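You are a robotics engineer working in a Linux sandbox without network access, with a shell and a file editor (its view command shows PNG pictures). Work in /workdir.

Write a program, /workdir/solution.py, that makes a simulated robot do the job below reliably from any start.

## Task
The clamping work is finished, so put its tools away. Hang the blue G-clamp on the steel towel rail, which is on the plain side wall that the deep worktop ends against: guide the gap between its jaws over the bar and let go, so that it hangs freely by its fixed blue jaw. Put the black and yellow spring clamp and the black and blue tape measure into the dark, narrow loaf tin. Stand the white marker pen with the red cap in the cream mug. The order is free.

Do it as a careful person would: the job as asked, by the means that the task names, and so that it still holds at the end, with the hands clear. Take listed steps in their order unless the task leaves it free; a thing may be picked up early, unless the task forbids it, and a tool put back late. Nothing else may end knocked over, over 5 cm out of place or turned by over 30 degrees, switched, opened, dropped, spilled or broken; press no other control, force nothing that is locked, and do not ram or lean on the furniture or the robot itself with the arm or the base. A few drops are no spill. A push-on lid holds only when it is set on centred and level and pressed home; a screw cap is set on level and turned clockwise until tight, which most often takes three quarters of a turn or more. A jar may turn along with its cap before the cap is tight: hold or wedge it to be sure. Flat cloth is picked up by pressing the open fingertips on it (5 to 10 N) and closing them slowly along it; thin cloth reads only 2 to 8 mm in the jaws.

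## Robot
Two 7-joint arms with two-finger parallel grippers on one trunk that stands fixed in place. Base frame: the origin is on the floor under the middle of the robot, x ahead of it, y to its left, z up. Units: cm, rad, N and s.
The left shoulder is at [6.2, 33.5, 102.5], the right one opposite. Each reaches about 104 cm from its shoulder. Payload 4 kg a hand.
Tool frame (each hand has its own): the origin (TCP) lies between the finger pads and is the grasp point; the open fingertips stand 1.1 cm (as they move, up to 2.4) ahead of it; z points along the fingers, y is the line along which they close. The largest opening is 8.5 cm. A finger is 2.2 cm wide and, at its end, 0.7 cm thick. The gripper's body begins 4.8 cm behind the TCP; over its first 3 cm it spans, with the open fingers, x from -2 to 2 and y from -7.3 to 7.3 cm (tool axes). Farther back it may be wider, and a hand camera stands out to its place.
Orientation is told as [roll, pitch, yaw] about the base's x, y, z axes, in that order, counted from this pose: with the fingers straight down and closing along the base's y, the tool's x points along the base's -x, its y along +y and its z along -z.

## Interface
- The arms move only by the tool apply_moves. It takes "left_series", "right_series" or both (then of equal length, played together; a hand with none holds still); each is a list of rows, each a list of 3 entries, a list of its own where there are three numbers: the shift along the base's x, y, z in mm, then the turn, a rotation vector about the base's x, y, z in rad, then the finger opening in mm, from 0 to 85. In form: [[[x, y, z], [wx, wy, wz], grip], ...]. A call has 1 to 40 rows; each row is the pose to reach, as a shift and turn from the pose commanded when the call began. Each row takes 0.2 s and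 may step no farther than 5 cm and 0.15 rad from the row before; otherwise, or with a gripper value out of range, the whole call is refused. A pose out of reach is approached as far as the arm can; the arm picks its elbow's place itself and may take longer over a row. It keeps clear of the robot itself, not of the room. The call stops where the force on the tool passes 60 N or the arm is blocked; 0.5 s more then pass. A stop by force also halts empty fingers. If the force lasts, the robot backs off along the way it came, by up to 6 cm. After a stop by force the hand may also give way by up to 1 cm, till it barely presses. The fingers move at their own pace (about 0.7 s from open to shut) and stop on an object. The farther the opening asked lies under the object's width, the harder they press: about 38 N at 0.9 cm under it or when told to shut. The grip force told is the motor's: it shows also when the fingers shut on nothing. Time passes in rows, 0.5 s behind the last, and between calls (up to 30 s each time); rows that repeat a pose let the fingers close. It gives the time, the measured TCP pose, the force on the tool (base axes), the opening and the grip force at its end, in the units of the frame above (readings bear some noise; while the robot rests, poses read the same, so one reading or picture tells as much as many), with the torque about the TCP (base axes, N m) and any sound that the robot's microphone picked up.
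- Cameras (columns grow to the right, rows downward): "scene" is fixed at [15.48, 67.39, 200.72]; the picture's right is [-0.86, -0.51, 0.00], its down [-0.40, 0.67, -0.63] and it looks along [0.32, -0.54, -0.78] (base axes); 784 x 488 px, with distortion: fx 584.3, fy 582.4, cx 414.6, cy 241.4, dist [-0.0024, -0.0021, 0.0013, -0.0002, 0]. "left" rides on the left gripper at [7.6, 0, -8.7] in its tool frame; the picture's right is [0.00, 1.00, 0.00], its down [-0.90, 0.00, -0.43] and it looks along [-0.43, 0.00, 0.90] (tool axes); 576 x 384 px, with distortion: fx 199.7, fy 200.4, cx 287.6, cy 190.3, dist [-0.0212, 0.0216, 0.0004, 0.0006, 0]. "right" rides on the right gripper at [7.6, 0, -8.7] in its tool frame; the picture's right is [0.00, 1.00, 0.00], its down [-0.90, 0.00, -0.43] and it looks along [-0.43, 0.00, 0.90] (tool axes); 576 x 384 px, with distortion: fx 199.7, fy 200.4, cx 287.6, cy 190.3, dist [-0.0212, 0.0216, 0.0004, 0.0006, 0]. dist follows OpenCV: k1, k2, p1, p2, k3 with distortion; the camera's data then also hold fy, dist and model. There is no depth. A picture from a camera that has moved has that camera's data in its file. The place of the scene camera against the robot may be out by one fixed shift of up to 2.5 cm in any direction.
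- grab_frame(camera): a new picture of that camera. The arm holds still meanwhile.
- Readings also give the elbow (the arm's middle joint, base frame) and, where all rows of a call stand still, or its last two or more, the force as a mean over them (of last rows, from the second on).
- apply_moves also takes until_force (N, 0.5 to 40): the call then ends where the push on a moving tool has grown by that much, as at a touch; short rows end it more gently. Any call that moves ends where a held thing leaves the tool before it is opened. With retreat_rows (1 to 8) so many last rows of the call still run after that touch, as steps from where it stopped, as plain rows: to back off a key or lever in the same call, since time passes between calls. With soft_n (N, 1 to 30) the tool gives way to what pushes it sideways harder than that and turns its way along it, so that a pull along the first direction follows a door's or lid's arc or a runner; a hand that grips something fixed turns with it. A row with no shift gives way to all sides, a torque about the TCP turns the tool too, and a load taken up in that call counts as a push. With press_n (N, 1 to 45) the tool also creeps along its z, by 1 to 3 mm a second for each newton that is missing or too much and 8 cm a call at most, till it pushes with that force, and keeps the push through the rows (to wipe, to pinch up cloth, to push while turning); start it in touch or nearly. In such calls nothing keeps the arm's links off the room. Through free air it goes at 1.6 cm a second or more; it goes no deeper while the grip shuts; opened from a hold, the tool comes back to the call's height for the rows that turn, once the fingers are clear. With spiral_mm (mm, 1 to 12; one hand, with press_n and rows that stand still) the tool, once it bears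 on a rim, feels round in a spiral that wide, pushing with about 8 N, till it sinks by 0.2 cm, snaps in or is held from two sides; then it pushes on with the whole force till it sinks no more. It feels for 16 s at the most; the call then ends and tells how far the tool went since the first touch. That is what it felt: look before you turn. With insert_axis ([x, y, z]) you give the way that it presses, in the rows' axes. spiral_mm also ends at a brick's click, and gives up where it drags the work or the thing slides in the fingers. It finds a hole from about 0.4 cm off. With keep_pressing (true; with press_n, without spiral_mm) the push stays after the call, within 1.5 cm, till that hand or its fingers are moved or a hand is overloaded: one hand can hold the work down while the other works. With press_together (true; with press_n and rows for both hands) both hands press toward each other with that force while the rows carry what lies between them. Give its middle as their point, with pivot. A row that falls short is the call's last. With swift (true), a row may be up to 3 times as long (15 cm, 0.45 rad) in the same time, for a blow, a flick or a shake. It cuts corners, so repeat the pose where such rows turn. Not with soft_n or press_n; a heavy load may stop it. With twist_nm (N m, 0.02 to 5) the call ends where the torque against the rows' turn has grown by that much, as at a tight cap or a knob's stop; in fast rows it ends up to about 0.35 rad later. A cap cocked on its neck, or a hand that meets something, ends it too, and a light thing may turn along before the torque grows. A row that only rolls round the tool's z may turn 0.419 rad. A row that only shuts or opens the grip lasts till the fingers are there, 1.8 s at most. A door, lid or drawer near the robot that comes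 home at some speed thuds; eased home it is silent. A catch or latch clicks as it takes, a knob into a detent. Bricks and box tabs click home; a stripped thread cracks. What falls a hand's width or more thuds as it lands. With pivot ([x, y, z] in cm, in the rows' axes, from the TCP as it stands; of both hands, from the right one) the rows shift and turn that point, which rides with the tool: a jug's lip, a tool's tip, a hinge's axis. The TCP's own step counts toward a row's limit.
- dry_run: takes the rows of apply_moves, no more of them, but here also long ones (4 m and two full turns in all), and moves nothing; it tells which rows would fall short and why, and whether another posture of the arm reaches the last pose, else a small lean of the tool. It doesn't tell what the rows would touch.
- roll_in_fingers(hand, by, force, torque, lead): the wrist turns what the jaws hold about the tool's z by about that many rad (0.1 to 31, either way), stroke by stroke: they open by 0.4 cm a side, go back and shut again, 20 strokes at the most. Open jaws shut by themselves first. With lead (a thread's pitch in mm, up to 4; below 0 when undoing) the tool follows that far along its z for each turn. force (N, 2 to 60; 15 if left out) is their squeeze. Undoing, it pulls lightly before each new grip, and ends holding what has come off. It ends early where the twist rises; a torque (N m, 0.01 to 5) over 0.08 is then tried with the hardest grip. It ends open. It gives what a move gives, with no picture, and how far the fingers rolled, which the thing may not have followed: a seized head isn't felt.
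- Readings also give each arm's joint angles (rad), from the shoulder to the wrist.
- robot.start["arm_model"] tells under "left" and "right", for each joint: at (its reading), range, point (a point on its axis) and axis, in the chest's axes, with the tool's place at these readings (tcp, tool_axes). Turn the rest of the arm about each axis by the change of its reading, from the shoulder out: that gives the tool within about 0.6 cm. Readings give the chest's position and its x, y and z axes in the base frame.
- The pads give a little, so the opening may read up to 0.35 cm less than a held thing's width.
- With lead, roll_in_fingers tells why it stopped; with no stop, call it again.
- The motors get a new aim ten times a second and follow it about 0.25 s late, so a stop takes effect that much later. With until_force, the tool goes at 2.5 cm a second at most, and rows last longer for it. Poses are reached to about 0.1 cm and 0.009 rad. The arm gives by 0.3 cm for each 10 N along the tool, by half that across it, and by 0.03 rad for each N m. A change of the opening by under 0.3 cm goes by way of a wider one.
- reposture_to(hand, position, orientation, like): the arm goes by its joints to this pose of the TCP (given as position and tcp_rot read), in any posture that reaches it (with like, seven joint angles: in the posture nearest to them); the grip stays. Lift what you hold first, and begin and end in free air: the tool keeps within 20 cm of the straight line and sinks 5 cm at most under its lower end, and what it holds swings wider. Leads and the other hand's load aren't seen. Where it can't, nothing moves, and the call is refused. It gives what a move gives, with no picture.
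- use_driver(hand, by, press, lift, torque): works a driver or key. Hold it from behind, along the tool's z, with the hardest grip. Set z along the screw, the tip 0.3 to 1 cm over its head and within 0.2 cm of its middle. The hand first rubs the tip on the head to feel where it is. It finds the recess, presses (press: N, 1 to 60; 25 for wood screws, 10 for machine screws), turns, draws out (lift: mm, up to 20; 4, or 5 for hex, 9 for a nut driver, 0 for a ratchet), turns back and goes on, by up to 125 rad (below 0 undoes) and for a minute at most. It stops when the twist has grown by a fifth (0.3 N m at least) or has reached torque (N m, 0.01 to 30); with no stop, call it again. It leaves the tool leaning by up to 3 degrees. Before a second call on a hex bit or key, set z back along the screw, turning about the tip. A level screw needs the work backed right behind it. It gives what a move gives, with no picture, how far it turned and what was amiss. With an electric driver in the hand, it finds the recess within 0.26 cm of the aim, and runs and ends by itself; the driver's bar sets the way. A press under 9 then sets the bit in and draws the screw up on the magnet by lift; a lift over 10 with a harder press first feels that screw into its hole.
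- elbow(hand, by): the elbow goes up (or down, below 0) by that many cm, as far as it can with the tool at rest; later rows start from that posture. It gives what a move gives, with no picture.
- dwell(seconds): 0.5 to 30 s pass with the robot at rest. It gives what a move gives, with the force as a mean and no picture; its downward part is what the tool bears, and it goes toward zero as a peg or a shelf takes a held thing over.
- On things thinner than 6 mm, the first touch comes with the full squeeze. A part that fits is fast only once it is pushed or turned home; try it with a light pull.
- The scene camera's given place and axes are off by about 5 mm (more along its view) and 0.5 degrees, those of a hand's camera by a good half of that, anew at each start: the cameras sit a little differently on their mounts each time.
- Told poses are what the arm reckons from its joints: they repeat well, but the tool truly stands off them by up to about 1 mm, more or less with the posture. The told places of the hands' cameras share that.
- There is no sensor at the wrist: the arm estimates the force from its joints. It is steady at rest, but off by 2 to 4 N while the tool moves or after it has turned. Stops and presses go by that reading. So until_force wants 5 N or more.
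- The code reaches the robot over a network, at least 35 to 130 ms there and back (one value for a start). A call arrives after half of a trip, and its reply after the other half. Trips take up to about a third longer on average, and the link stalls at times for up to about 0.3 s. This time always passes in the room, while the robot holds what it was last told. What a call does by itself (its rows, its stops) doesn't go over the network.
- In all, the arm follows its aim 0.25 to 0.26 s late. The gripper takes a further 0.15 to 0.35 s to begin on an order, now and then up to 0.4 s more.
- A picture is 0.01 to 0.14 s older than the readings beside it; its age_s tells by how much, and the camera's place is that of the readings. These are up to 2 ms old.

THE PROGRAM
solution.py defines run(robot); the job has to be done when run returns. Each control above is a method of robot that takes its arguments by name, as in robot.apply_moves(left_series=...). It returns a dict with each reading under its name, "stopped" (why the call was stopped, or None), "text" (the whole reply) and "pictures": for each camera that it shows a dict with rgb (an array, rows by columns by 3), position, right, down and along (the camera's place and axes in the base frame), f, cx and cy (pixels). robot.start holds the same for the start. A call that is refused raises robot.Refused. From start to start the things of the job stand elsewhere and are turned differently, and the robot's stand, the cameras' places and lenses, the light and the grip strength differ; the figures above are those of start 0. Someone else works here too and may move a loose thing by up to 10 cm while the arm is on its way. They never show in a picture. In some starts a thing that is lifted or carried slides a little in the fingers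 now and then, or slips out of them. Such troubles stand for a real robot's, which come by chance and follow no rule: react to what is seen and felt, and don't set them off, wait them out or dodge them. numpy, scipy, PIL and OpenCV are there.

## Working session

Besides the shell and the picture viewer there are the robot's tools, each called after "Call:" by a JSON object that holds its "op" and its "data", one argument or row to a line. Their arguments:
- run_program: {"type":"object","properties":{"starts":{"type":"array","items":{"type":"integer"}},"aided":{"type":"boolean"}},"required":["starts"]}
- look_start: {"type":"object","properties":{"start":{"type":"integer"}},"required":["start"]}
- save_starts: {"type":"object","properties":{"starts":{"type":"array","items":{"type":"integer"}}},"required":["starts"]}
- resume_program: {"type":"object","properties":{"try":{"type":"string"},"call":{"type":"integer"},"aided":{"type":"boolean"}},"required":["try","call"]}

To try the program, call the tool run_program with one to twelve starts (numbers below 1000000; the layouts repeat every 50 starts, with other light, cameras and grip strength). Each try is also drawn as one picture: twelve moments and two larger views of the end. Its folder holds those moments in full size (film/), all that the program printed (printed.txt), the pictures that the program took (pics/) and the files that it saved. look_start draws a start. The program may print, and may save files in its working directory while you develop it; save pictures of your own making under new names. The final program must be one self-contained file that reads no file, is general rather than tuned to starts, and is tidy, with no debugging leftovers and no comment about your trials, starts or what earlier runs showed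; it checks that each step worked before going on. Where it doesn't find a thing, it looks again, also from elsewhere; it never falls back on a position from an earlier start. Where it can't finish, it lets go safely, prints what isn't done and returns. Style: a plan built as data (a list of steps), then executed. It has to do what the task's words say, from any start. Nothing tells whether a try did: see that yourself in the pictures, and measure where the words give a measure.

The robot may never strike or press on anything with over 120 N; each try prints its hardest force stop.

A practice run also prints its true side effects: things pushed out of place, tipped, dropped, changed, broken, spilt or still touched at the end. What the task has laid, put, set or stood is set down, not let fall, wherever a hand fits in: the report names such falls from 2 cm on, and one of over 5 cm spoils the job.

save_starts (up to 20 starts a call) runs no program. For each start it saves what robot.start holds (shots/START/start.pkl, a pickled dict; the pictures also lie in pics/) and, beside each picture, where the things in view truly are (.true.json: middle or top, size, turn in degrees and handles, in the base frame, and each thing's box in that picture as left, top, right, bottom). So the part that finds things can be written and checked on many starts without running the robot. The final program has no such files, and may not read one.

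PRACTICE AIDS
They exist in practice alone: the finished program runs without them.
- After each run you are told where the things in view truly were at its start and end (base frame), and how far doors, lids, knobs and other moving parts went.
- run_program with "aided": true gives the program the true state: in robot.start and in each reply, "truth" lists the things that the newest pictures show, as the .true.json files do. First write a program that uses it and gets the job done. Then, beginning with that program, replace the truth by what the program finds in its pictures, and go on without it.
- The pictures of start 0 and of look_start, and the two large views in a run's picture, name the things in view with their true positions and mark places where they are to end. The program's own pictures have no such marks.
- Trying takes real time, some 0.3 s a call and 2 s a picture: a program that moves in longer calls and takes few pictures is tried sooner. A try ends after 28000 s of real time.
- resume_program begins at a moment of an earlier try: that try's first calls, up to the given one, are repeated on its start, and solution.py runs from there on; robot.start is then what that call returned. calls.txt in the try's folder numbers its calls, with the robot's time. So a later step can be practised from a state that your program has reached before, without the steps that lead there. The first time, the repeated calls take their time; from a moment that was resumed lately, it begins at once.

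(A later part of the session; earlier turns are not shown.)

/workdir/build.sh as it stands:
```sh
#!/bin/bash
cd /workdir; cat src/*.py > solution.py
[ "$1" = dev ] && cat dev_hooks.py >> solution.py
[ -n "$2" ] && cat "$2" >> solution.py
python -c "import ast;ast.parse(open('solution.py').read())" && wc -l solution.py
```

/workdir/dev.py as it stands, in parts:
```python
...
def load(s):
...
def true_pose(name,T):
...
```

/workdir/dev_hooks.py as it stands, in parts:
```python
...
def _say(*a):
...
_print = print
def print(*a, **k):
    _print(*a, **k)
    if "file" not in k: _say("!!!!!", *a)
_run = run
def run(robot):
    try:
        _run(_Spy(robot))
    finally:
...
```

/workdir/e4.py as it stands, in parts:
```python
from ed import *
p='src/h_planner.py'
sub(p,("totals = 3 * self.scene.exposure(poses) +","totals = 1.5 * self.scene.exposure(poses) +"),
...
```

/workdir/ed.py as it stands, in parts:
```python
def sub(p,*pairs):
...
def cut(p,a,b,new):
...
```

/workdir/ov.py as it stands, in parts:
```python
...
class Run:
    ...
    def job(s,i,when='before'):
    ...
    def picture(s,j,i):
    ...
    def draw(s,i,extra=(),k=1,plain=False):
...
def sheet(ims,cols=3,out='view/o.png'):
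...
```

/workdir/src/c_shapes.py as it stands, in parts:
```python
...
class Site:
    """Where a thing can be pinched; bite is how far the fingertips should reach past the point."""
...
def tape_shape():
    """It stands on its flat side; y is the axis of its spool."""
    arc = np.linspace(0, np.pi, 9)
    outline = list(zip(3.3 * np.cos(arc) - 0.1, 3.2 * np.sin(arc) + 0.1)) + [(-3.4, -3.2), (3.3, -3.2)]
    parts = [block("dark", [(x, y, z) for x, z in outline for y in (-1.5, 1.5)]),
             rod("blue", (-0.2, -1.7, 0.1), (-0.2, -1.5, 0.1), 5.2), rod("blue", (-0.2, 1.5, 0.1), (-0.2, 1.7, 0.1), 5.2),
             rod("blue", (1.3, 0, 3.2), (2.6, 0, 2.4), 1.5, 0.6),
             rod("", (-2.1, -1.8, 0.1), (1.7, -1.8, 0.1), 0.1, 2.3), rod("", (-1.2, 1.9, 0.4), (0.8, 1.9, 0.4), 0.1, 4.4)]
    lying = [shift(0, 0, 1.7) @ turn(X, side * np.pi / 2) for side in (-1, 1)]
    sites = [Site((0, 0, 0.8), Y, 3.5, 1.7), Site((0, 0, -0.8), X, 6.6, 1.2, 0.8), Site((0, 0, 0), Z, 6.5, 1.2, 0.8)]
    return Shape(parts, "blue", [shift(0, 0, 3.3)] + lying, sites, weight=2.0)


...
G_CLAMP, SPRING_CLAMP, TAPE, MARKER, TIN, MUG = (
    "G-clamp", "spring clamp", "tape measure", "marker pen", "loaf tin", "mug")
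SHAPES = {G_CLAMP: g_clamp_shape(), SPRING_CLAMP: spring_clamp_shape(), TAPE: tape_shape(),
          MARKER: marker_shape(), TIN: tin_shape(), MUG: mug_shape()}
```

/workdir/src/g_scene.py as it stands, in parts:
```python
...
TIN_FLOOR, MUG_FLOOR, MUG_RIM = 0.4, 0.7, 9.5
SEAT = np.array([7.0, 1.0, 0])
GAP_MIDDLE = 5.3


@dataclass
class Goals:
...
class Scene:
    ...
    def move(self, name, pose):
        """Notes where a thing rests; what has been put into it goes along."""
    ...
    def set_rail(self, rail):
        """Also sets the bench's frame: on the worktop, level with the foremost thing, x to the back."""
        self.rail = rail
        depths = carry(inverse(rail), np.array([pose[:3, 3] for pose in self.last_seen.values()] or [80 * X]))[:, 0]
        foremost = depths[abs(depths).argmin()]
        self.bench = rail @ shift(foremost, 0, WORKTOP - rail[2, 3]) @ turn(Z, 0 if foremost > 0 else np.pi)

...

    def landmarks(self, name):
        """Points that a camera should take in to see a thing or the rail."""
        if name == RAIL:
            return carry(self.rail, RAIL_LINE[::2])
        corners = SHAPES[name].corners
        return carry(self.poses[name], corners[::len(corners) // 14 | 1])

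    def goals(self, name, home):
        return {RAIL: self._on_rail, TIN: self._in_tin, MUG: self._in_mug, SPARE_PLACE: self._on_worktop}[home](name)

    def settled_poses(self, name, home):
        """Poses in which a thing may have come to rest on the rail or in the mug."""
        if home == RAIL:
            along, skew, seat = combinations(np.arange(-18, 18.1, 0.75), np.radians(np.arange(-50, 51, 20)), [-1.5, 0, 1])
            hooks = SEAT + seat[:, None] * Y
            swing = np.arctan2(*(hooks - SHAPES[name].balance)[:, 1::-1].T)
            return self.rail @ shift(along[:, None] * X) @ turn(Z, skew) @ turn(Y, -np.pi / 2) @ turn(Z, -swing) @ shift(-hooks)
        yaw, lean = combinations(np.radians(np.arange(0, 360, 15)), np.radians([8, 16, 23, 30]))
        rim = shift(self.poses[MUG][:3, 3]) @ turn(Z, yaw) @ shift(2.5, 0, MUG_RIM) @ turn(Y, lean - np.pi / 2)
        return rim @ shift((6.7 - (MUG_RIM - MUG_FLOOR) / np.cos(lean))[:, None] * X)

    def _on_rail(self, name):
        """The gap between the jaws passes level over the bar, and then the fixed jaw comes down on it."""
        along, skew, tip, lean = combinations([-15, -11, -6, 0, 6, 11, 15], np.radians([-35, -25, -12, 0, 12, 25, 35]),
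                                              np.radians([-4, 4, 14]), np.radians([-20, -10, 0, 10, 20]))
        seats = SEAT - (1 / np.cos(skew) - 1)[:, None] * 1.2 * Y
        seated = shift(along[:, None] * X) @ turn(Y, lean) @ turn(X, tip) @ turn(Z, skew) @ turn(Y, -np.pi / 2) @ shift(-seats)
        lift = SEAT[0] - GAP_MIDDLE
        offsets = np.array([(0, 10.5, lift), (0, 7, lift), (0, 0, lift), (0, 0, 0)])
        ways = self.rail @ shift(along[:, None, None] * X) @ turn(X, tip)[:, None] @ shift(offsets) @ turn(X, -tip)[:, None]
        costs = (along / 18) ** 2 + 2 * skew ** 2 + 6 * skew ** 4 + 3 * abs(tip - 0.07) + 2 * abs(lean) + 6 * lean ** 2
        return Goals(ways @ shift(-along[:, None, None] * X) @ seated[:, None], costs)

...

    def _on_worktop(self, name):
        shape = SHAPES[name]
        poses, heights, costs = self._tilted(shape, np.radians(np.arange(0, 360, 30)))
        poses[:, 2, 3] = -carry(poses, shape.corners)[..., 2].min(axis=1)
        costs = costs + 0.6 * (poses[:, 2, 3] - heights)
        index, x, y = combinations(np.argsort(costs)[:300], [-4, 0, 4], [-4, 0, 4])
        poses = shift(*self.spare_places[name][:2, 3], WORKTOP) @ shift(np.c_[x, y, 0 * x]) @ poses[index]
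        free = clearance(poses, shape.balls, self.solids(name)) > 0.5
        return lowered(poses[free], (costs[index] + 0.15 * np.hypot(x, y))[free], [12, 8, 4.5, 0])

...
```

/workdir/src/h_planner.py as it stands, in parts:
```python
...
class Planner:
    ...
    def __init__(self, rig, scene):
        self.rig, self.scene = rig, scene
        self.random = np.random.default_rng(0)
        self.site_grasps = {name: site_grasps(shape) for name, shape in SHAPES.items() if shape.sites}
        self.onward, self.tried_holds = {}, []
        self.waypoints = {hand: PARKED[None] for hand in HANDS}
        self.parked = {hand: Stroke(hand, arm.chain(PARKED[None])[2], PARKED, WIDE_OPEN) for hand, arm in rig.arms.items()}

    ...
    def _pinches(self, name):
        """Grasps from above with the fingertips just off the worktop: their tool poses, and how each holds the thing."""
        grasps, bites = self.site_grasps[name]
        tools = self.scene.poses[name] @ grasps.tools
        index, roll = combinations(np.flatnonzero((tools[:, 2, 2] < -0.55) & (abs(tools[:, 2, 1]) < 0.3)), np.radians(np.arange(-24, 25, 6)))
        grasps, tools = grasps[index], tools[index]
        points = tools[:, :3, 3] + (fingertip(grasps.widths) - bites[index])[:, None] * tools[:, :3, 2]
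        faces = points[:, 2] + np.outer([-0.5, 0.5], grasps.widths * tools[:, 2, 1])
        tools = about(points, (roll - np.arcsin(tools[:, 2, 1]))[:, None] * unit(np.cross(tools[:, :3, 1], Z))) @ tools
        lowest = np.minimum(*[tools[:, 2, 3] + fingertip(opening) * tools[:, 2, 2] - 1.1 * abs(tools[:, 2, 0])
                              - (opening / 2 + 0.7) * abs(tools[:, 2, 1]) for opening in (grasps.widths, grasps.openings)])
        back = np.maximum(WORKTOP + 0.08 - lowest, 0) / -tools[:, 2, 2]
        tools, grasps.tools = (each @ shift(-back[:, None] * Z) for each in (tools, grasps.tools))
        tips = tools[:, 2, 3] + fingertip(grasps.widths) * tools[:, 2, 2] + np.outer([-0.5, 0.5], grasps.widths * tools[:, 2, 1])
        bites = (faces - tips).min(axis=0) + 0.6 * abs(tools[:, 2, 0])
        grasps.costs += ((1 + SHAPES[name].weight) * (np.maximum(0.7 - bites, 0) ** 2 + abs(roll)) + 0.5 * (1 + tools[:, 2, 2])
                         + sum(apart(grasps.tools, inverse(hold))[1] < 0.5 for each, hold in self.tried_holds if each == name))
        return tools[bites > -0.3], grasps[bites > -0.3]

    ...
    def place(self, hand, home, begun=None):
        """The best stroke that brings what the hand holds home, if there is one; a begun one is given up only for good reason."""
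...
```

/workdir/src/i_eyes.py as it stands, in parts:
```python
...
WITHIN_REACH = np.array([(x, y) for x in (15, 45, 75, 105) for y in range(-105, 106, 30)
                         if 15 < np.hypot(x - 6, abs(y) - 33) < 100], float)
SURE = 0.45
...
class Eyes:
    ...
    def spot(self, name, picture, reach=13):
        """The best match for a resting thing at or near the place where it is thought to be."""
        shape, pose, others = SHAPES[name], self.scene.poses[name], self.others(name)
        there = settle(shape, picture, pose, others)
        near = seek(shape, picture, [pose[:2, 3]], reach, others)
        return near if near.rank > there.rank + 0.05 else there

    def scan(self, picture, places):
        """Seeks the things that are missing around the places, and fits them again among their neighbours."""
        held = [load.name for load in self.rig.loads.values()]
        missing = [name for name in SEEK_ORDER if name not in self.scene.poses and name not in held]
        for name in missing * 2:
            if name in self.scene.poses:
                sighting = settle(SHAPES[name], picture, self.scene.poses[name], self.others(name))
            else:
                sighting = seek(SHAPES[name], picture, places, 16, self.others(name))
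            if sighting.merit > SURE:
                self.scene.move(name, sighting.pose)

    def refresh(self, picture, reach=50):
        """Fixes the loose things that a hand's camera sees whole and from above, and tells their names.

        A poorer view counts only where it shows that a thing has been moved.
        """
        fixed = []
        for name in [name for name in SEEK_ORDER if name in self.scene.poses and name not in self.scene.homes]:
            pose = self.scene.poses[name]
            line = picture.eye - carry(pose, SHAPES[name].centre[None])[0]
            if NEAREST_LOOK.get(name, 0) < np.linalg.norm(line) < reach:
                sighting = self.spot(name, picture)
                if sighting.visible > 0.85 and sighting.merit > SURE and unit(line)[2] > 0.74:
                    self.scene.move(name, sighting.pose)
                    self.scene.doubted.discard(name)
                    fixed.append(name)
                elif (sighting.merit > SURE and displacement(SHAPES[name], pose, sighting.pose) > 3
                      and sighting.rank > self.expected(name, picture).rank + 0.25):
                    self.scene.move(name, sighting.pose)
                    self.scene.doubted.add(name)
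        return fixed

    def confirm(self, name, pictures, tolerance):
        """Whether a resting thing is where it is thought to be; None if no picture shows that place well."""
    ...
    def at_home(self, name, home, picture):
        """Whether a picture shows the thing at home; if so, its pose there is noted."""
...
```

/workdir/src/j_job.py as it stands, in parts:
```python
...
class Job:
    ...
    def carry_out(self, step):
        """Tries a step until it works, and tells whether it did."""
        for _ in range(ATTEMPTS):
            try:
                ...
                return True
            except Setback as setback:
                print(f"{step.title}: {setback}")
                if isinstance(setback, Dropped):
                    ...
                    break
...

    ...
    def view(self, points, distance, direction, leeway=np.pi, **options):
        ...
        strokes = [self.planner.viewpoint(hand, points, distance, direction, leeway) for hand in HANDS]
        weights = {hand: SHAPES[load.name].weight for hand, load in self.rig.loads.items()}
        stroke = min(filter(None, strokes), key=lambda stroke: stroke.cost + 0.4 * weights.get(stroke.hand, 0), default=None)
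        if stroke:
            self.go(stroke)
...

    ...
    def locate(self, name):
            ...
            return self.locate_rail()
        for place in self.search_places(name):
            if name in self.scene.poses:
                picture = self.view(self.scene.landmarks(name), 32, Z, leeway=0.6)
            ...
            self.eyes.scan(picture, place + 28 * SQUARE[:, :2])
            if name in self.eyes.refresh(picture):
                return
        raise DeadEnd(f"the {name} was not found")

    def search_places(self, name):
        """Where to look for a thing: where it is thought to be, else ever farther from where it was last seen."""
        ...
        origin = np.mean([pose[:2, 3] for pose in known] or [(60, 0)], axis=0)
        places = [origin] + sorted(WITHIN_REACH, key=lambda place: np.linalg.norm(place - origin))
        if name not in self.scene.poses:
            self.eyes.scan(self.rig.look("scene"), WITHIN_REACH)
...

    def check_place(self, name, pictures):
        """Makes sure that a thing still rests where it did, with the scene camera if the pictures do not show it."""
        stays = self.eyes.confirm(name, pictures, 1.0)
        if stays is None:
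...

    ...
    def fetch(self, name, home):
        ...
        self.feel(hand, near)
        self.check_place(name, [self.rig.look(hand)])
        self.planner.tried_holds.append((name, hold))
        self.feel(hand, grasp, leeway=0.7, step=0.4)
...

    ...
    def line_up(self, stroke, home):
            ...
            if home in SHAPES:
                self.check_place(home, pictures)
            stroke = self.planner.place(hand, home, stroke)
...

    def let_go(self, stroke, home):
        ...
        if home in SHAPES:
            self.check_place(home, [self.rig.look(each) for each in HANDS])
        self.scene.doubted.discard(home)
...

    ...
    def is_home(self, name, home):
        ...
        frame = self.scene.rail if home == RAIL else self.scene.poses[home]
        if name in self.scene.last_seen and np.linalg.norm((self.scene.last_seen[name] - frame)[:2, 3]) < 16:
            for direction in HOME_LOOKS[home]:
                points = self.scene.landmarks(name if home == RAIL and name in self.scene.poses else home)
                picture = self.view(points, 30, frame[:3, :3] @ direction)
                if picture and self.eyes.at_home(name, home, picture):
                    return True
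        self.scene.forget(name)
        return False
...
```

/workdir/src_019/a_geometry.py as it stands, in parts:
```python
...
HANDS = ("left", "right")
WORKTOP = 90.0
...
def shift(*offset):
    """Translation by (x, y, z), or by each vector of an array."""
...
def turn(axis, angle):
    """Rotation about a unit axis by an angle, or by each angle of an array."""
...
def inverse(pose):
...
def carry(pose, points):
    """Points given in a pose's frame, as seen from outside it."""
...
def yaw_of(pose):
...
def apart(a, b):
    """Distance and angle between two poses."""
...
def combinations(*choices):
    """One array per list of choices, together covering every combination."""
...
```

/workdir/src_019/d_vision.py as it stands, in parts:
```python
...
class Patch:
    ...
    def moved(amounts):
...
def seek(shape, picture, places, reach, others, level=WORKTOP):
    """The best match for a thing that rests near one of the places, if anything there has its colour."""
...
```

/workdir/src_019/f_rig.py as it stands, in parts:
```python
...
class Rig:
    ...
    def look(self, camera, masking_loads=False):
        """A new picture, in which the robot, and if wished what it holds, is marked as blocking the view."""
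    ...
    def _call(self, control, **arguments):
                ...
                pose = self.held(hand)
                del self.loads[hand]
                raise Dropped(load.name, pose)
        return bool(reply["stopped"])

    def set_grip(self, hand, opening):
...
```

```bash
cd /workdir && python - <<'E'
from ed import *
sub('src/c_shapes.py',('Site((0, 0, -0.8), X, 6.6, 1.2, 0.8), Site((0, 0, 0), Z, 6.5, 1.2, 0.8)','Site((0, 0, -0.8), X, 7.1, 1.2, 1.8), Site((0, 0, 0), Z, 6.7, 1.2, 1.2)'))
sub('src/h_planner.py',('''        grasps.costs += ((1 + SHAPES[name].weight) * (np.maximum(0.7 - bites, 0) ** 2 + abs(roll)) + 0.5 * (1 + tools[:, 2, 2])
                         + sum(apart(grasps.tools, inverse(hold))[1] < 0.5 for each, hold in self.tried_holds if each == name))
''','''        grasps.costs += (1 + SHAPES[name].weight) * (np.maximum(0.7 - bites, 0) ** 2 + abs(roll)) + 0.5 * (1 + tools[:, 2, 2])
        for hold, width in self.tried_holds[name]:
            grasps.costs += 0.7 * (apart(grasps.tools, inverse(hold))[1] < 0.5) + 0.5 * (grasps.widths == width)
'''),('self.onward, self.tried_holds = {}, []','self.onward, self.tried_holds = {}, {name: [] for name in SHAPES}'))
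sub('src/j_job.py',('self.planner.tried_holds.append((name, hold))','self.planner.tried_holds[name].append((hold, stroke.width))'),
('''        for place in self.search_places(name):
''','''        for looks, place in enumerate(self.search_places(name)):
'''),
('''            if name in self.eyes.refresh(picture):
''','''            if name in self.eyes.refresh(picture, whole=max(0.85 - 0.08 * looks, 0.55)):
'''),
('''        weights = {hand: SHAPES[load.name].weight for hand, load in self.rig.loads.items()}
        stroke = min(filter(None, strokes), key=lambda stroke: stroke.cost + 0.4 * weights.get(stroke.hand, 0), default=None)
''','''        burdens = {hand: 0.8 + 0.4 * SHAPES[load.name].weight for hand, load in self.rig.loads.items()}
        stroke = min(filter(None, strokes), key=lambda stroke: stroke.cost + burdens.get(stroke.hand, 0), default=None)
'''),
('''    def check_place(self, name, pictures):''','''    def check_place(self, name, pictures, tolerance):'''),
('self.eyes.confirm(name, pictures, 1.0)','self.eyes.confirm(name, pictures, tolerance)'),
('self.check_place(name, [self.rig.look(hand)])','self.check_place(name, [self.rig.look(hand)], 1.0)'),
('self.check_place(home, pictures)','self.check_place(home, pictures, 1.2)'),
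('self.check_place(home, [self.rig.look(each) for each in HANDS])','self.check_place(home, [self.rig.look(each) for each in HANDS], 2.0)'),
('''        if name in self.scene.last_seen and np.linalg.norm((self.scene.last_seen[name] - frame)[:2, 3]) < 16:
''','''        if name in self.scene.last_seen and cdist([self.scene.last_seen[name][:2, 3]], self.scene.landmarks(home)[:, :2]).min() < 11:
'''))
sub('src/i_eyes.py',('def refresh(self, picture, reach=50):','def refresh(self, picture, reach=50, whole=0.85):'),('sighting.visible > 0.85 and','sighting.visible > whole and'),
('''        A poorer view counts only where it shows that a thing has been moved.''','''        whole is the share of a thing that has to show. A poorer view counts only where it shows that a thing has been moved.'''),
('''        near = seek(shape, picture, [pose[:2, 3]], reach, others)
        return near if near.rank > there.rank + 0.05 else there''','''        near = seek(shape, picture, [pose[:2, 3]], reach, others)
        return near if near.pose is not None and near.rank > there.rank + 0.05 else there'''))
sub('src/f_rig.py',('''                del self.loads[hand]
''','''                del self.loads[hand]
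                self.set_grip(hand, 2.0)
'''))
E
cat src/e_rail.py | head -30; ./tr.sh 019_start2 | awk '/===== put the tape/{f=1} f' | grep -v "^$" | head -90
```

```text
# ------------------------------------------------------------ the towel rail
# Its frame lies in the middle of the bar: x along it, y away from the wall, z up.

RAIL = "towel rail"
RAIL_HALF, RAIL_DEPTH, RAIL_RADIUS = 20.0, 8.5, 0.75
RAIL_HEIGHTS = WORKTOP + np.arange(16, 24.1, 2.0)
RAIL_LINE = np.array([(x, 0, 0) for x in np.linspace(-19, 19, 13)]
                     + [(x, -y, 0) for x in (-RAIL_HALF, RAIL_HALF) for y in (1.5, 3, 4.5, 6, 7.5)])
RAIL_FLANKS = np.array([(x, y, z) for x in np.linspace(-13, 13, 5) for y, z in ((3, -3), (-3, 3))]
                       + [(x, y, 0) for x in (-27, 27) for y in (0, -3, -6)])


class RailView:
    """A picture's fine edges, to find a thin bar before a plain wall."""

    def __init__(self, picture):
        self.picture = picture
        smooth = cv2.GaussianBlur(picture.light, (0, 0), 0.8)
        slopes = [cv2.Sobel(smooth, cv2.CV_32F, dx, 1 - dx) / 8 for dx in (0, 1)]
        edges = np.hypot(*[slope - cv2.GaussianBlur(slope, (0, 0), 4) for slope in slopes])
        self.free = cv2.erode((picture.cover > 900).astype(np.float32), np.ones((9, 9)))
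        grain = np.percentile(edges[self.free > 0], 35)
        self.edges = np.tanh(np.maximum(edges - 1.5 * grain, 0) / 0.02).astype(np.float32)

    def blurred(self, width):
        return np.dstack([cv2.GaussianBlur(self.edges, (0, 0), width) * self.free, self.free])

    def support(self, layers, poses):
 395.0 108 ===== put the tape measure into the loaf tin
 395.0 114 PICK tape measure left c2.5 lean24 w3.5 at[0.4 0. 0. ] z[ 0.41 0. -0.91] y[ 0. -1. 0.]
 412.2 115 repost l (76.2 17.3 106.6 y47) w8.50/0 F [-2. -0. 3.] x4
 414.7 116 mv l (76.2 17.3 106.6 y47) w5.51/0 F [-1. -0. 2.] 
 418.3 116 mv l (74.6 16.0 99.3 y44) w5.51/0 F [1. 1. 0.] 
 418.3 116 confirm #40l tape measure True
 421.9 116 mv l (76.0 17.6 94.5 y44) w5.51/0 F [-2. -0. -0.] 
 423.5 116 mv l (76.0 17.6 94.7 y44) w3.20/21 F [ 0. -1. 1.] 
 426.0 116 mv l (76.0 17.5 97.7 y44) w3.20/21 F [-1. -1. -4.] 
 428.0 116 mv l (76.0 17.5 106.6 y46) w3.20/21 F [-2. -0. -4.] 
 428.0 116 fit_load #41l d0.27 at[0.4 0. 0.2] z[ 0.42 0. -0.91] y[ 0. -1. 0.]
 428.0 118 PLACE loaf tin left c2.0 lean44 w3.2 (89.0 16.8 95.5 y0)
 441.2 119 repost r (82.1 -10.4 108.5 y3) w8.50/0 F [ 4. -2. -4.] x5
 441.2 120 fit_load #42l #43r d0.70 at[ 0.8 -0. -0.4] z[ 0.43 0. -0.9 ] y[ 0. -1. 0.]
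 441.2 120 confirm #42l #43r loaf tin True
 441.2 121 PLACE loaf tin left c1.1 lean44 w3.2 (89.0 16.8 95.5 y0)
 444.2 121 mv l (88.8 16.5 108.4 y-6) w3.20/22 F [-2. 1. -3.] 
 446.4 121 mv l (88.8 16.6 104.4 y-7) w3.20/21 F [ 1. -2. -3.] 
 448.4 121 mv l (88.8 16.6 100.9 y-7) w3.20/21 F [-1. -0. -3.] 
 453.2 121 mv l (88.8 16.6 98.8 y-7) w3.20/22 F [-0. 1. 1.] 
 453.2 121 !!!!! put the tape measure into the loaf tin: the left hand met something 3.1 cm before its aim
 455.4 121 mv l (88.8 16.4 108.4 y-7) w3.20/21 F [ 0. 1. -2.] 
 465.7 124 repost r (30.9 -32.9 130.6 y91) w8.50/0 F [ 1. -2. 1.] x3
 465.7 124 fit_load #45l d0.45 at[ 0.5 -0. -0.1] z[ 0.42 0. -0.91] y[ 0. -1. 0.]
 465.7 125 PLACE loaf tin left c1.7 lean44 w3.2 (88.8 16.3 95.5 y0)
 467.9 125 mv l (88.3 16.1 108.5 y-7) w3.20/22 F [ 0. -0. -4.] 
 473.9 126 repost r (84.1 -11.4 107.9 y17) w8.50/0 F [ 0. -4. -2.] x3
 473.9 126 fit_load #46l #47r d0.94 at[ 0.9 -0. -0.4] z[ 0.49 0. -0.87] y[-0. -1. 0.]
 473.9 126 confirm #46l #47r loaf tin True
 473.9 127 PLACE loaf tin left c1.4 lean49 w3.2 (88.8 16.3 95.5 y0)
 476.8 127 mv l (88.6 16.1 108.3 y-9) w3.20/21 F [-0. -1. -2.] 
 479.0 127 mv l (88.7 16.1 104.3 y-9) w3.20/22 F [ 0. 0. -3.] 
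 480.9 127 mv l (88.7 16.2 100.7 y-9) w3.20/21 F [ 1. -2. -2.] 
 485.9 127 mv l (88.7 16.1 98.6 y-9) w3.20/22 F [0. 1. 0.] 
 485.9 127 !!!!! put the tape measure into the loaf tin: the left hand met something 3.0 cm before its aim
 488.3 127 mv l (88.6 16.2 108.3 y-9) w3.20/21 F [-1. 1. -3.] 
 498.8 130 repost r (30.9 -32.8 130.6 y91) w8.50/0 F [ 1. -0. -0.] x4
 498.8 130 fit_load #49l d1.44 at[ 0.5 -0. 0.1] z[ 0.36 0. -0.93] y[-0. -1. 0.]
 498.8 131 PLACE loaf tin left c1.9 lean40 w3.2 (89.2 3.8 95.2 y0)
 509.2 132 repost r (80.8 -15.3 113.9 y-13) w8.50/0 F [ 5. -1. -2.] x3
 509.2 133 fit_load #50l #51r d0.31 at[ 0.8 -0. 0.1] z[ 0.36 0. -0.93] y[-0. -1. 0.]
 509.2 133 confirm #50l #51r loaf tin True
 509.2 134 PLACE loaf tin left c1.0 lean40 w3.2 (89.2 3.8 95.2 y0)
 512.3 134 mv l (89.0 4.1 108.7 y8) w3.20/21 F [-0. 2. -2.] 
 514.6 134 mv l (89.0 4.2 104.6 y5) w3.20/21 F [ 1. 2. -3.] 
 516.7 134 mv l (89.0 4.1 101.2 y5) w3.20/21 F [ 1. -1. -3.] 
 524.4 134 mv l (89.1 4.2 96.4 y5) w3.20/22 F [-1. -2. -2.] 
 524.4 134 confirm #52l #53r loaf tin None
 524.4 135 confirm #54s loaf tin True
 526.4 135 mv l (89.1 4.2 96.4 y5) w5.26/0 F [-1. -0. -1.] 
 529.5 135 mv l (85.4 5.2 111.9 y7) w5.26/0 F [-2. 1. 0.] 
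 531.1 135 mv l (85.4 5.2 112.0 y7) w8.50/0 F [-3. 0. 0.] 
 533.4 135 repost l (81.8 10.6 110.3 y32) w8.50/0 F [-1. -1. 1.] x1
 533.4 136 at_home #55l tape measure True (90.2 3.9 93.7 y-2) (91.0 5.2 93.7 y-56) m0.62 v0.61 o0.13
 533.4 136 ===== True
 533.4 136 ===== stand the marker pen in the mug
 533.4 136 PICK marker pen left c1.1 lean12 w1.8 at[4.7 0. 0.3] z[-0.21 -0. -0.98] y[-0. 1. 0.]
 543.1 136 repost l (74.3 42.5 104.7 y61) w8.50/0 F [ 0. -2. -0.] x4
 545.6 137 mv l (74.3 42.5 104.7 y61) w3.82/0 F [ 1. -1. -1.] 
 549.1 137 mv l (73.2 41.7 97.6 y60) w3.82/0 F [-0. 0. 1.] 
 549.1 137 confirm #57l marker pen True
 552.6 137 mv l (73.7 42.7 92.7 y59) w3.82/0 F [-2. 1. -1.] 
 554.2 137 mv l (73.8 42.6 92.7 y59) w2.02/21 F [-2. 1. -1.] 
 555.9 137 mv l (73.7 42.7 95.7 y60) w2.02/21 F [-1. -1. -2.] 
 557.7 137 mv l (73.8 42.6 104.6 y61) w2.02/21 F [-1. -1. -2.] 
 557.7 138 fit_load #58l d0.52 at[4.5 0. 0.7] z[-0.16 -0. -0.99] y[-0. 1. 0.]
 557.7 138 PLACE mug left c0.7 lean80 w2.0 (87.0 50.7 97.4 y-89)
 572.5 139 repost r (77.1 28.0 112.8 y15) w8.50/0 F [ 1. -2. -1.] x5
 572.5 140 fit_load #59l #60r d0.88 at[4.4 0. 0.1] z[-0.23 0. -0.97] y[-0. 1. 0.]
 572.5 140 confirm #59l #60r mug True
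 572.5 140 PLACE mug left c-0.3 lean76 w2.0 (87.0 50.7 97.4 y-76)
 574.6 140 mv l (85.7 51.4 114.3 y148) w2.02/22 F [ 0. 2. -2.] 
 576.2 140 mv l (85.7 51.4 111.6 y150) w2.02/22 F [ 2. -3. 0.] 
 578.5 140 mv l (85.6 51.4 107.1 y152) w2.02/22 F [-3. 0. -2.] 
 586.1 140 mv l (85.6 51.4 102.4 y149) w2.02/21 F [1. 1. 2.] 
 586.1 141 confirm #61l #62r mug True
 588.2 141 mv l (85.6 51.4 102.4 y149) w4.00/0 F [1. 1. 2.] 
 591.2 141 mv l (81.5 53.8 115.3 y149) w4.00/0 F [1. 2. 0.] 
 593.0 141 mv l (81.5 53.9 115.3 y148) w8.50/0 F [2. 1. 1.] 
 596.8 142 repost l (80.9 49.2 122.5 y87) w8.50/0 F [-1. 1. 2.] x1
 596.8 142 at_home #63l marker pen True (86.7 50.7 95.8 y-14) (86.7 50.7 95.8 y-14) m0.36 v0.94 o0.27
 596.8 142 ===== True
 596.8 142 ===== take the hands clear
 614.1 142 repost r (30.9 -32.9 130.6 y91) w8.50/0 F [ 1. -2. -0.] x6
 614.1 142 ===== True
 614.1 142 ===== hang the G-clamp on the towel rail
 674.4 170 repost r (85.2 -43.2 113.6 y35) w8.50/0 F [-3. -2. 2.] x14
 674.4 170 !!!!! hang the G-clamp on the towel rail: the G-clamp was not found
 674.4 170 ===== False
 674.4 170 ===== set down what is held
```

```bash
cd /workdir && grep -B6 -A24 "do not show" runs/019_start29/trace.txt | grep -v "viewpoint" | cut -c1-170 | sed 's/  */ /g' | head -60; cat runs/019_start29/printed.txt
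```

```text
 443.9 135 repost l (67.4 47.5 119.1 y102) w8.48/0 F [-4. 2. 1.] 
 446.2 135 repost l (65.0 49.3 119.8 y133) w8.48/0 F [-3. 0. 2.] 
 446.2 135 look #46l [ 56. 54. 125.]
 446.2 136 spot #46l mug (63.5 52.6 90.0 y-3) m0.78 v1.00 o0.37 d0.21
 446.2 136 at_home #46l marker pen False (63.6 52.7 97.5 y-139) (62.0 52.4 97.0 y173) m-0.12 v0.50 o-0.52
 446.2 136 !!!!! stand the marker pen in the mug: the pictures do not show the marker pen at the mug
 449.9 136 repost l (66.5 48.3 117.3 y86) w8.48/0 F [-4. 3. 1.] 
 452.9 136 repost l (67.7 48.7 116.0 y35) w8.48/0 F [-5. 3. 1.] 
 452.9 136 look #47l [ 71. 51. 127.]
 452.9 136 spot #47l mug (63.2 52.6 90.0 y-2) m0.78 v0.94 o0.34 d0.37
 452.9 137 spot #47l loaf tin (74.8 23.9 90.0 y-178) m0.48 v0.58 o0.04 d28.97
 452.9 137 at_home #47l marker pen True (63.4 52.7 96.5 y167) (63.4 52.7 96.5 y167) m0.43 v0.74 o0.27
 452.9 137 ===== True
 452.9 137 ===== take the hands clear
 457.2 137 repost l (50.9 39.0 126.5 y-29) w8.48/0 F [-3. 3. 2.] 
 460.8 137 repost l (31.0 32.8 130.6 y-91) w8.48/0 F [-5. 3. 2.] 
 463.1 137 repost r (52.7 16.7 123.7 y117) w8.50/0 F [-1. 0. -1.] 
 465.1 137 repost r (46.6 -8.3 127.5 y113) w8.50/0 F [-2. -1. 0.] 
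 467.2 137 repost r (31.0 -32.9 130.6 y91) w8.50/0 F [-2. -1. 0.] 
 467.2 137 ===== True
 467.2 137 ===== hang the G-clamp on the towel rail
 467.2 137 look #48s [109. 7. 196.]
 467.2 139 scan #48s mu(63.2 52.6 90.0 y-2) lo(64.0 15.0 90.0 y89) sp(64.1 18.0 91.7 y90) ta(64.0 6.7 93.7 y179) ma(63.4 52.7 96.5 y167) G-(54.5 -17.8 91.0 y90)
 471.2 139 repost r (44.0 -26.9 122.0 y76) w8.50/0 F [-2. -3. 2.] 
 473.0 139 repost r (53.2 -20.7 110.9 y53) w8.50/0 F [-3. -2. 2.] 
 473.0 139 look #49r [ 55. -17. 122.]
hang the G-clamp on the towel rail: the left hand has no way to the towel rail in this grasp
stand the marker pen in the mug: the pictures do not show the marker pen at the mug
All the tools are put away.
sim time 636 pictures 63
```

```bash
cd /workdir && grep "at_home.*marker" runs/01[89]*/trace.txt | sed 's/  */ /g' | cut -c1-150; python - <<'E'
from ov import *
r=Run('019_start29'); sheet([r.draw(i,k=1) for i in (45,46,47)]+[r.draw(i,plain=True) for i in (45,46,47)],3)
E
```

```text
runs/018_start0/trace.txt: 554.4 157 at_home #55l marker pen True (89.3 39.4 97.9 y-108) (89.3 39.4 97.9 y-108) m0.52 v0.93 o0.65
runs/018_start1/trace.txt: 438.5 95 at_home #50l marker pen True (46.4 56.5 96.6 y-41) (46.4 56.5 96.6 y-41) m0.41 v0.96 o0.37
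runs/018_start13/trace.txt: 457.6 124 at_home #51l marker pen True (29.3 58.7 97.1 y111) (29.3 58.7 97.1 y111) m0.81 v0.56 o0.56
runs/018_start14/trace.txt: 421.5 113 at_home #46l marker pen True (67.8 53.2 96.2 y-42) (67.8 53.2 96.2 y-42) m0.41 v0.97 o0.38
runs/018_start16/trace.txt: 528.6 188 at_home #59l marker pen True (68.1 46.3 97.1 y-133) (68.1 46.3 97.1 y-133) m0.51 v0.74 o0.43
runs/018_start23/trace.txt: 540.6 129 at_home #58l marker pen True (66.4 51.6 97.3 y-26) (66.4 51.6 97.3 y-26) m0.93 v0.56 o0.70
runs/018_start7/trace.txt: 600.2 233 at_home #61l marker pen True (6.4 81.3 97.5 y153) (6.4 81.3 97.5 y153) m0.49 v0.93 o0.57
runs/019_start12/trace.txt: 374.0 81 at_home #42l marker pen True (81.9 35.6 97.4 y-37) (81.9 35.6 97.4 y-37) m0.50 v0.93 o0.63
runs/019_start15/trace.txt: 545.6 173 at_home #55l marker pen True (26.5 88.2 96.1 y43) (26.5 88.2 96.1 y43) m0.40 v0.96 o0.37
runs/019_start17/trace.txt: 467.2 160 at_home #40l marker pen False None (42.8 53.2 96.5 y-44) m0.00 v0.43 o-0.49
runs/019_start17/trace.txt: 470.7 161 at_home #41l marker pen False None (40.3 54.8 96.8 y138) m0.00 v0.43 o-0.49
runs/019_start17/trace.txt: 596.3 180 at_home #55r marker pen True (41.4 53.2 96.9 y-91) (41.4 53.2 96.9 y-91) m0.73 v0.56 o0.44
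runs/019_start2/trace.txt: 596.8 142 at_home #63l marker pen True (86.7 50.7 95.8 y-14) (86.7 50.7 95.8 y-14) m0.36 v0.94 o0.27
runs/019_start28/trace.txt: 457.9 163 at_home #44l marker pen True (6.4 76.1 96.2 y162) (6.4 76.1 96.2 y162) m0.41 v0.96 o0.35
runs/019_start29/trace.txt: 440.8 135 at_home #45l marker pen False (63.4 52.6 97.5 y-139) (65.5 53.1 97.2 y14) m-0.08 v0.43 o-0.49
runs/019_start29/trace.txt: 446.2 136 at_home #46l marker pen False (63.6 52.7 97.5 y-139) (62.0 52.4 97.0 y173) m-0.12 v0.50 o-0.52
runs/019_start29/trace.txt: 452.9 137 at_home #47l marker pen True (63.4 52.7 96.5 y167) (63.4 52.7 96.5 y167) m0.43 v0.74 o0.27
runs/019_start3/trace.txt: 449.9 150 at_home #47l marker pen True (58.6 45.5 95.9 y-97) (58.6 45.5 95.9 y-97) m0.40 v0.96 o0.35
runs/019_start31/trace.txt: 588.9 159 at_home #57l marker pen True (35.7 56.7 97.3 y-82) (35.7 56.7 97.3 y-82) m0.50 v0.94 o0.60
runs/019_start4/trace.txt: 505.8 127 at_home #55l marker pen True (69.5 31.0 95.8 y91) (69.5 31.0 95.8 y91) m0.40 v0.96 o0.35
runs/019_start6/trace.txt: 540.3 173 at_home #55l marker pen True (18.6 69.4 97.3 y-20) (18.6 69.4 97.3 y-20) m0.50 v0.88 o0.51
runs/019_start8/trace.txt: 404.4 92 at_home #43l marker pen True (21.4 75.1 96.8 y138) (21.4 75.1 96.8 y138) m0.75 v0.56 o0.55
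runs/019_start9/trace.txt: 425.4 103 at_home #43l marker pen True (29.9 70.6 97.4 y0) (29.9 70.6 97.4 y0) m0.51 v0.85 o0.65
```

View /workdir/view/o.png

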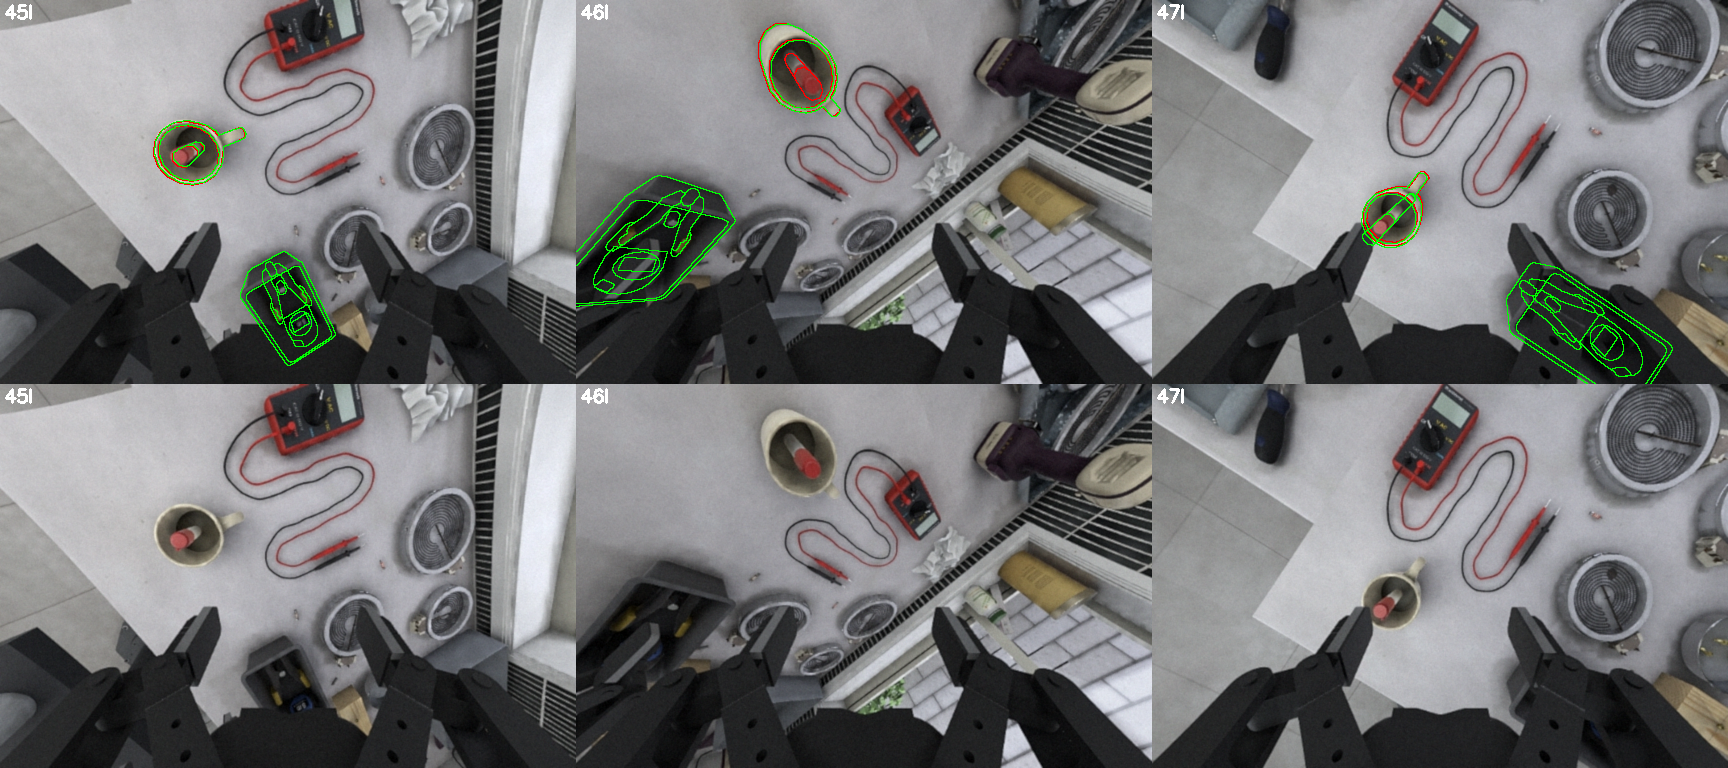

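```bash
cd /workdir && python - <<'E'
from ed import *
g='src/g_scene.py'
cut(g,'        yaw, lean = combinations(np.radians(np.arange(0, 360, 15)), np.radians([8, 16, 23, 30]))','    def _on_rail','''        yaw, (out, lean) = np.radians(np.arange(0, 360, 15))[:, None], np.array(PEN_STANCES).T
        rim = shift(self.poses[MUG][:3, 3]) @ turn(Z, yaw) @ shift(out[:, None] * X + MUG_RIM * Z) @ turn(Y, lean - np.pi / 2)
        return (rim @ shift((6.7 - (MUG_RIM - MUG_FLOOR) / np.cos(lean))[:, None] * X)).reshape(-1, 4, 4)

''')
sub(g,('GAP_MIDDLE = 5.3\n','''GAP_MIDDLE = 5.3
# How far from the middle of the mug the pen passes its rim, and how it leans.
PEN_STANCES = [(0.5, 0.0), (1.5, 0.0), (2.5, 0.14), (2.5, 0.28), (2.5, 0.4), (2.5, 0.52)]
'''),
('''        depths = carry(inverse(rail), np.array([pose[:3, 3] for pose in self.last_seen.values()] or [80 * X]))[:, 0]
''','''        resting = [pose[:3, 3] for pose in self.last_seen.values() if pose[2, 3] < WORKTOP + 4]
        depths = carry(inverse(rail), np.array(resting or [80 * X]))[:, 0]
'''),
('''    def landmarks(self, name):''','''    def on_worktop(self, place):
        """Whether a thing could rest at a place."""
        return self.bench is None or (inverse(self.bench) @ shift(*place, WORKTOP))[0, 3] > -25

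    def landmarks(self, name):'''),
('SPARE_PLACE: self._on_worktop}','SPARE_PLACE: self._set_aside}'),('def _on_worktop(self, name)','def _set_aside(self, name)'))
sub('src/i_eyes.py',('''            if sighting.merit > SURE:
                self.scene.move(name, sighting.pose)

    def refresh''','''            if sighting.merit > SURE and self.scene.on_worktop(sighting.pose[:2, 3]):
                self.scene.move(name, sighting.pose)

    def refresh'''))
j='src/j_job.py'
sub(j,('''        places = [origin] + sorted(WITHIN_REACH, key=lambda place: np.linalg.norm(place - origin))
''','''        places = sorted([origin, *WITHIN_REACH], key=lambda place: (not self.scene.on_worktop(place), np.linalg.norm(place - origin)))
'''),
('''                if picture and self.eyes.at_home(name, home, picture):
                    return True
''','''                if self.eyes.at_home(name, home, picture or self.rig.look("scene")):
                    return True
'''),
('''            except Setback as setback:
''','''            except Exception as setback:
'''))
sub('dev_hooks.py',('''    if "file" not in k: _say("!!!!!", *a)
''','''    if "file" not in k:
        _say("!!!!!", *a)
        import sys, traceback
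        if sys.exc_info()[0] and not issubclass(sys.exc_info()[0], Setback): _print("BUG", traceback.format_exc())
'''))
E
python - <<'E'
import os; os.chdir('/workdir')
from ov import *
r=Run('019_start29')
for i in (45,46,47):
    j=r.job(i); print(j.eyes.at_home(MARKER,MUG,r.picture(j,i)), j.scene.poses.get(MARKER, np.eye(4))[:3,[0,3]].T)
# distance between foremost things and others
E
grep -n "robot.Refused\|TimeUp\|Exception" src/*.py
```

```text
True [[ 0.03  0.01  1.  ]
 [62.88 52.71 97.27]]
True [[-0.02 -0.01  1.  ]
 [63.22 52.92 97.38]]
True [[-0.    0.    1.  ]
 [62.75 52.88 97.43]]
src/a_geometry.py:22:class Setback(Exception):
src/f_rig.py:71:        except self.robot.Refused as refusal:
src/j_job.py:31:            except Exception as setback:
```

```bash
cd /workdir && python - <<'E'
from lib import *
for s in range(40):
    d,T=load(s); R=true_pose('towel rail',T)
    D={n[:2]:(inverse(R)@true_pose(n,T))[:2,3] for n in SHAPES if true_pose(n,T) is not None}
    x=np.array([v[0] for v in D.values()]); sg=np.sign(x.mean())
    print(s,R[:2,3].round(),int(np.degrees(yaw_of(R))),' '.join('%s%d,%d'%(k,v[0]*sg,v[1]) for k,v in D.items()))
E
```

```text
0 [ 35. -58.] 0 G-45,50 sp40,67 ta39,82 ma40,106 lo54,77 mu53,99
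1 [ 80. -51.] 45 G-49,39 sp45,54 ta38,83 ma43,99 lo53,77 mu52,99
2 [ 35. -68.] 0 G-48,40 sp40,67 ta41,84 ma41,114 lo54,77
3 [ 20. -52.] 0 G-46,37 sp40,67 ta41,88 ma41,114 lo54,77 mu38,97
4 [ 15. -72.] 0 G-47,41 sp40,67 ta39,85 ma41,106 lo54,77 mu54,104
5 [ 72. -51.] 45 G-47,36 sp47,59 ta37,93 ma51,98 lo53,77 mu50,116
6 [ 62. -41.] 45 G-47,41 sp40,67 ta42,80 ma39,96 lo53,77 mu46,110
7 [ 58. -37.] 45 G-47,43 sp43,70 ta40,85 ma44,99 lo53,77
8 [ 62. -41.] 45 G-48,42 sp40,67 ta38,85 ma38,117 lo54,77 mu52,108
9 [ 65. -37.] 45 G-44,36 sp40,67 ta39,87 ma39,111 lo54,77 mu49,102
10 [ 72. -51.] 45 G-46,46 sp44,66 ta39,93 ma48,115 lo53,77 mu50,101
11 [ 65. -51.] 45 G-49,41 sp40,67 ta39,82 ma36,116 lo54,77 mu49,99
12 [ 25. -78.] 0 G-46,42 sp40,67 ta49,95 ma48,104 lo54,77 mu55,115
13 [ 80. -58.] 45 G-48,39 sp40,67 ta38,90 ma53,101 lo53,77 mu46,116
14 [ 15. -58.] 0 G-47,36 sp41,55 ta42,84 ma46,98 lo54,77 mu53,111
15 [ 65. -30.] 45 G-45,43 sp40,67 ta39,89 ma41,103 lo54,77
16 [ 20. -52.] 0 G-44,47 sp43,66 ta38,82 ma39,115 lo54,77 mu48,99
17 [ 80. -58.] 45 G-44,34 sp43,60 ta43,85 ma46,94 lo53,77 mu52,105
18 [ 65. -37.] 45 G-45,43 sp40,67 ta42,85 ma48,116 lo54,77 mu48,96
19 [ 15. -58.] 0 G-48,43 sp40,67 ta42,84 ma48,102 lo54,77 mu45,120
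20 [ 87. -51.] 45 G-46,41 sp40,67 ta39,85 ma54,112 lo53,77 mu47,96
21 [ 20. -78.] 0 G-48,41 sp40,67 ta43,83 ma41,113 lo54,77 mu53,112
22 [ 20. -72.] 0 G-47,39 sp38,67 ta42,97 ma47,115 lo54,77 mu54,105
23 [ 15. -68.] 0 G-47,37 sp43,63 ta40,85 ma40,94 lo54,77 mu49,120
24 [ 69. -34.] 45 G-48,43 sp40,67 ta39,97 ma42,112 lo53,77 mu50,97
25 [ 62. -41.] 45 G-46,41 sp44,64 ta42,86 ma41,102 lo53,77 mu51,105
26 [ 72. -44.] 45 G-43,52 sp40,67 ta40,90 ma42,113 lo53,77 mu55,104
27 [ 65. -37.] 45 G-45,42 sp45,66 ta37,60 ma56,102 lo54,77 mu39,115
28 [ 62. -34.] 45 G-48,44 sp40,67 ta36,83 ma45,100 lo54,77
29 [ 10. -62.] 0 G-44,45 sp40,67 ta39,81 ma47,104 lo54,77 mu53,115
30 [ 20. -78.] 0 G-45,44 sp40,67 ta40,86 ma44,110 lo54,77 mu38,95
31 [ 80. -58.] 45 G-46,39 sp40,67 ta37,85 ma42,96 lo53,77 mu51,113
32 [ 20. -72.] 0 G-45,49 sp40,67 ta38,87 ma51,103 lo54,77 mu46,117
33 [ 87. -51.] 45 G-49,47 sp40,66 ta40,87 ma36,108 lo54,77 mu49,106
34 [ 72. -37.] 45 G-46,34 sp45,57 ta40,105 ma50,117 lo53,77 mu53,101
35 [ 69. -34.] 45 G-46,41 sp40,67 ta42,85 ma47,113 lo54,77 mu44,102
36 [ 72. -51.] 45 G-44,39 sp40,67 ta42,84 ma39,101 lo54,77 mu52,104
37 [ 80. -58.] 45 G-47,43 sp40,67 ta42,81 ma39,93 lo53,77 mu48,116
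38 [ 62. -34.] 45 G-44,38 sp40,67 ta38,99 ma42,120 lo54,77 mu51,102
39 [ 69. -34.] 45 G-45,36 sp39,69 ta40,81 ma42,102 lo53,77 mu53,102
```

```bash
cd /workdir && ./build.sh dev
```

```text
2242 solution.py
```

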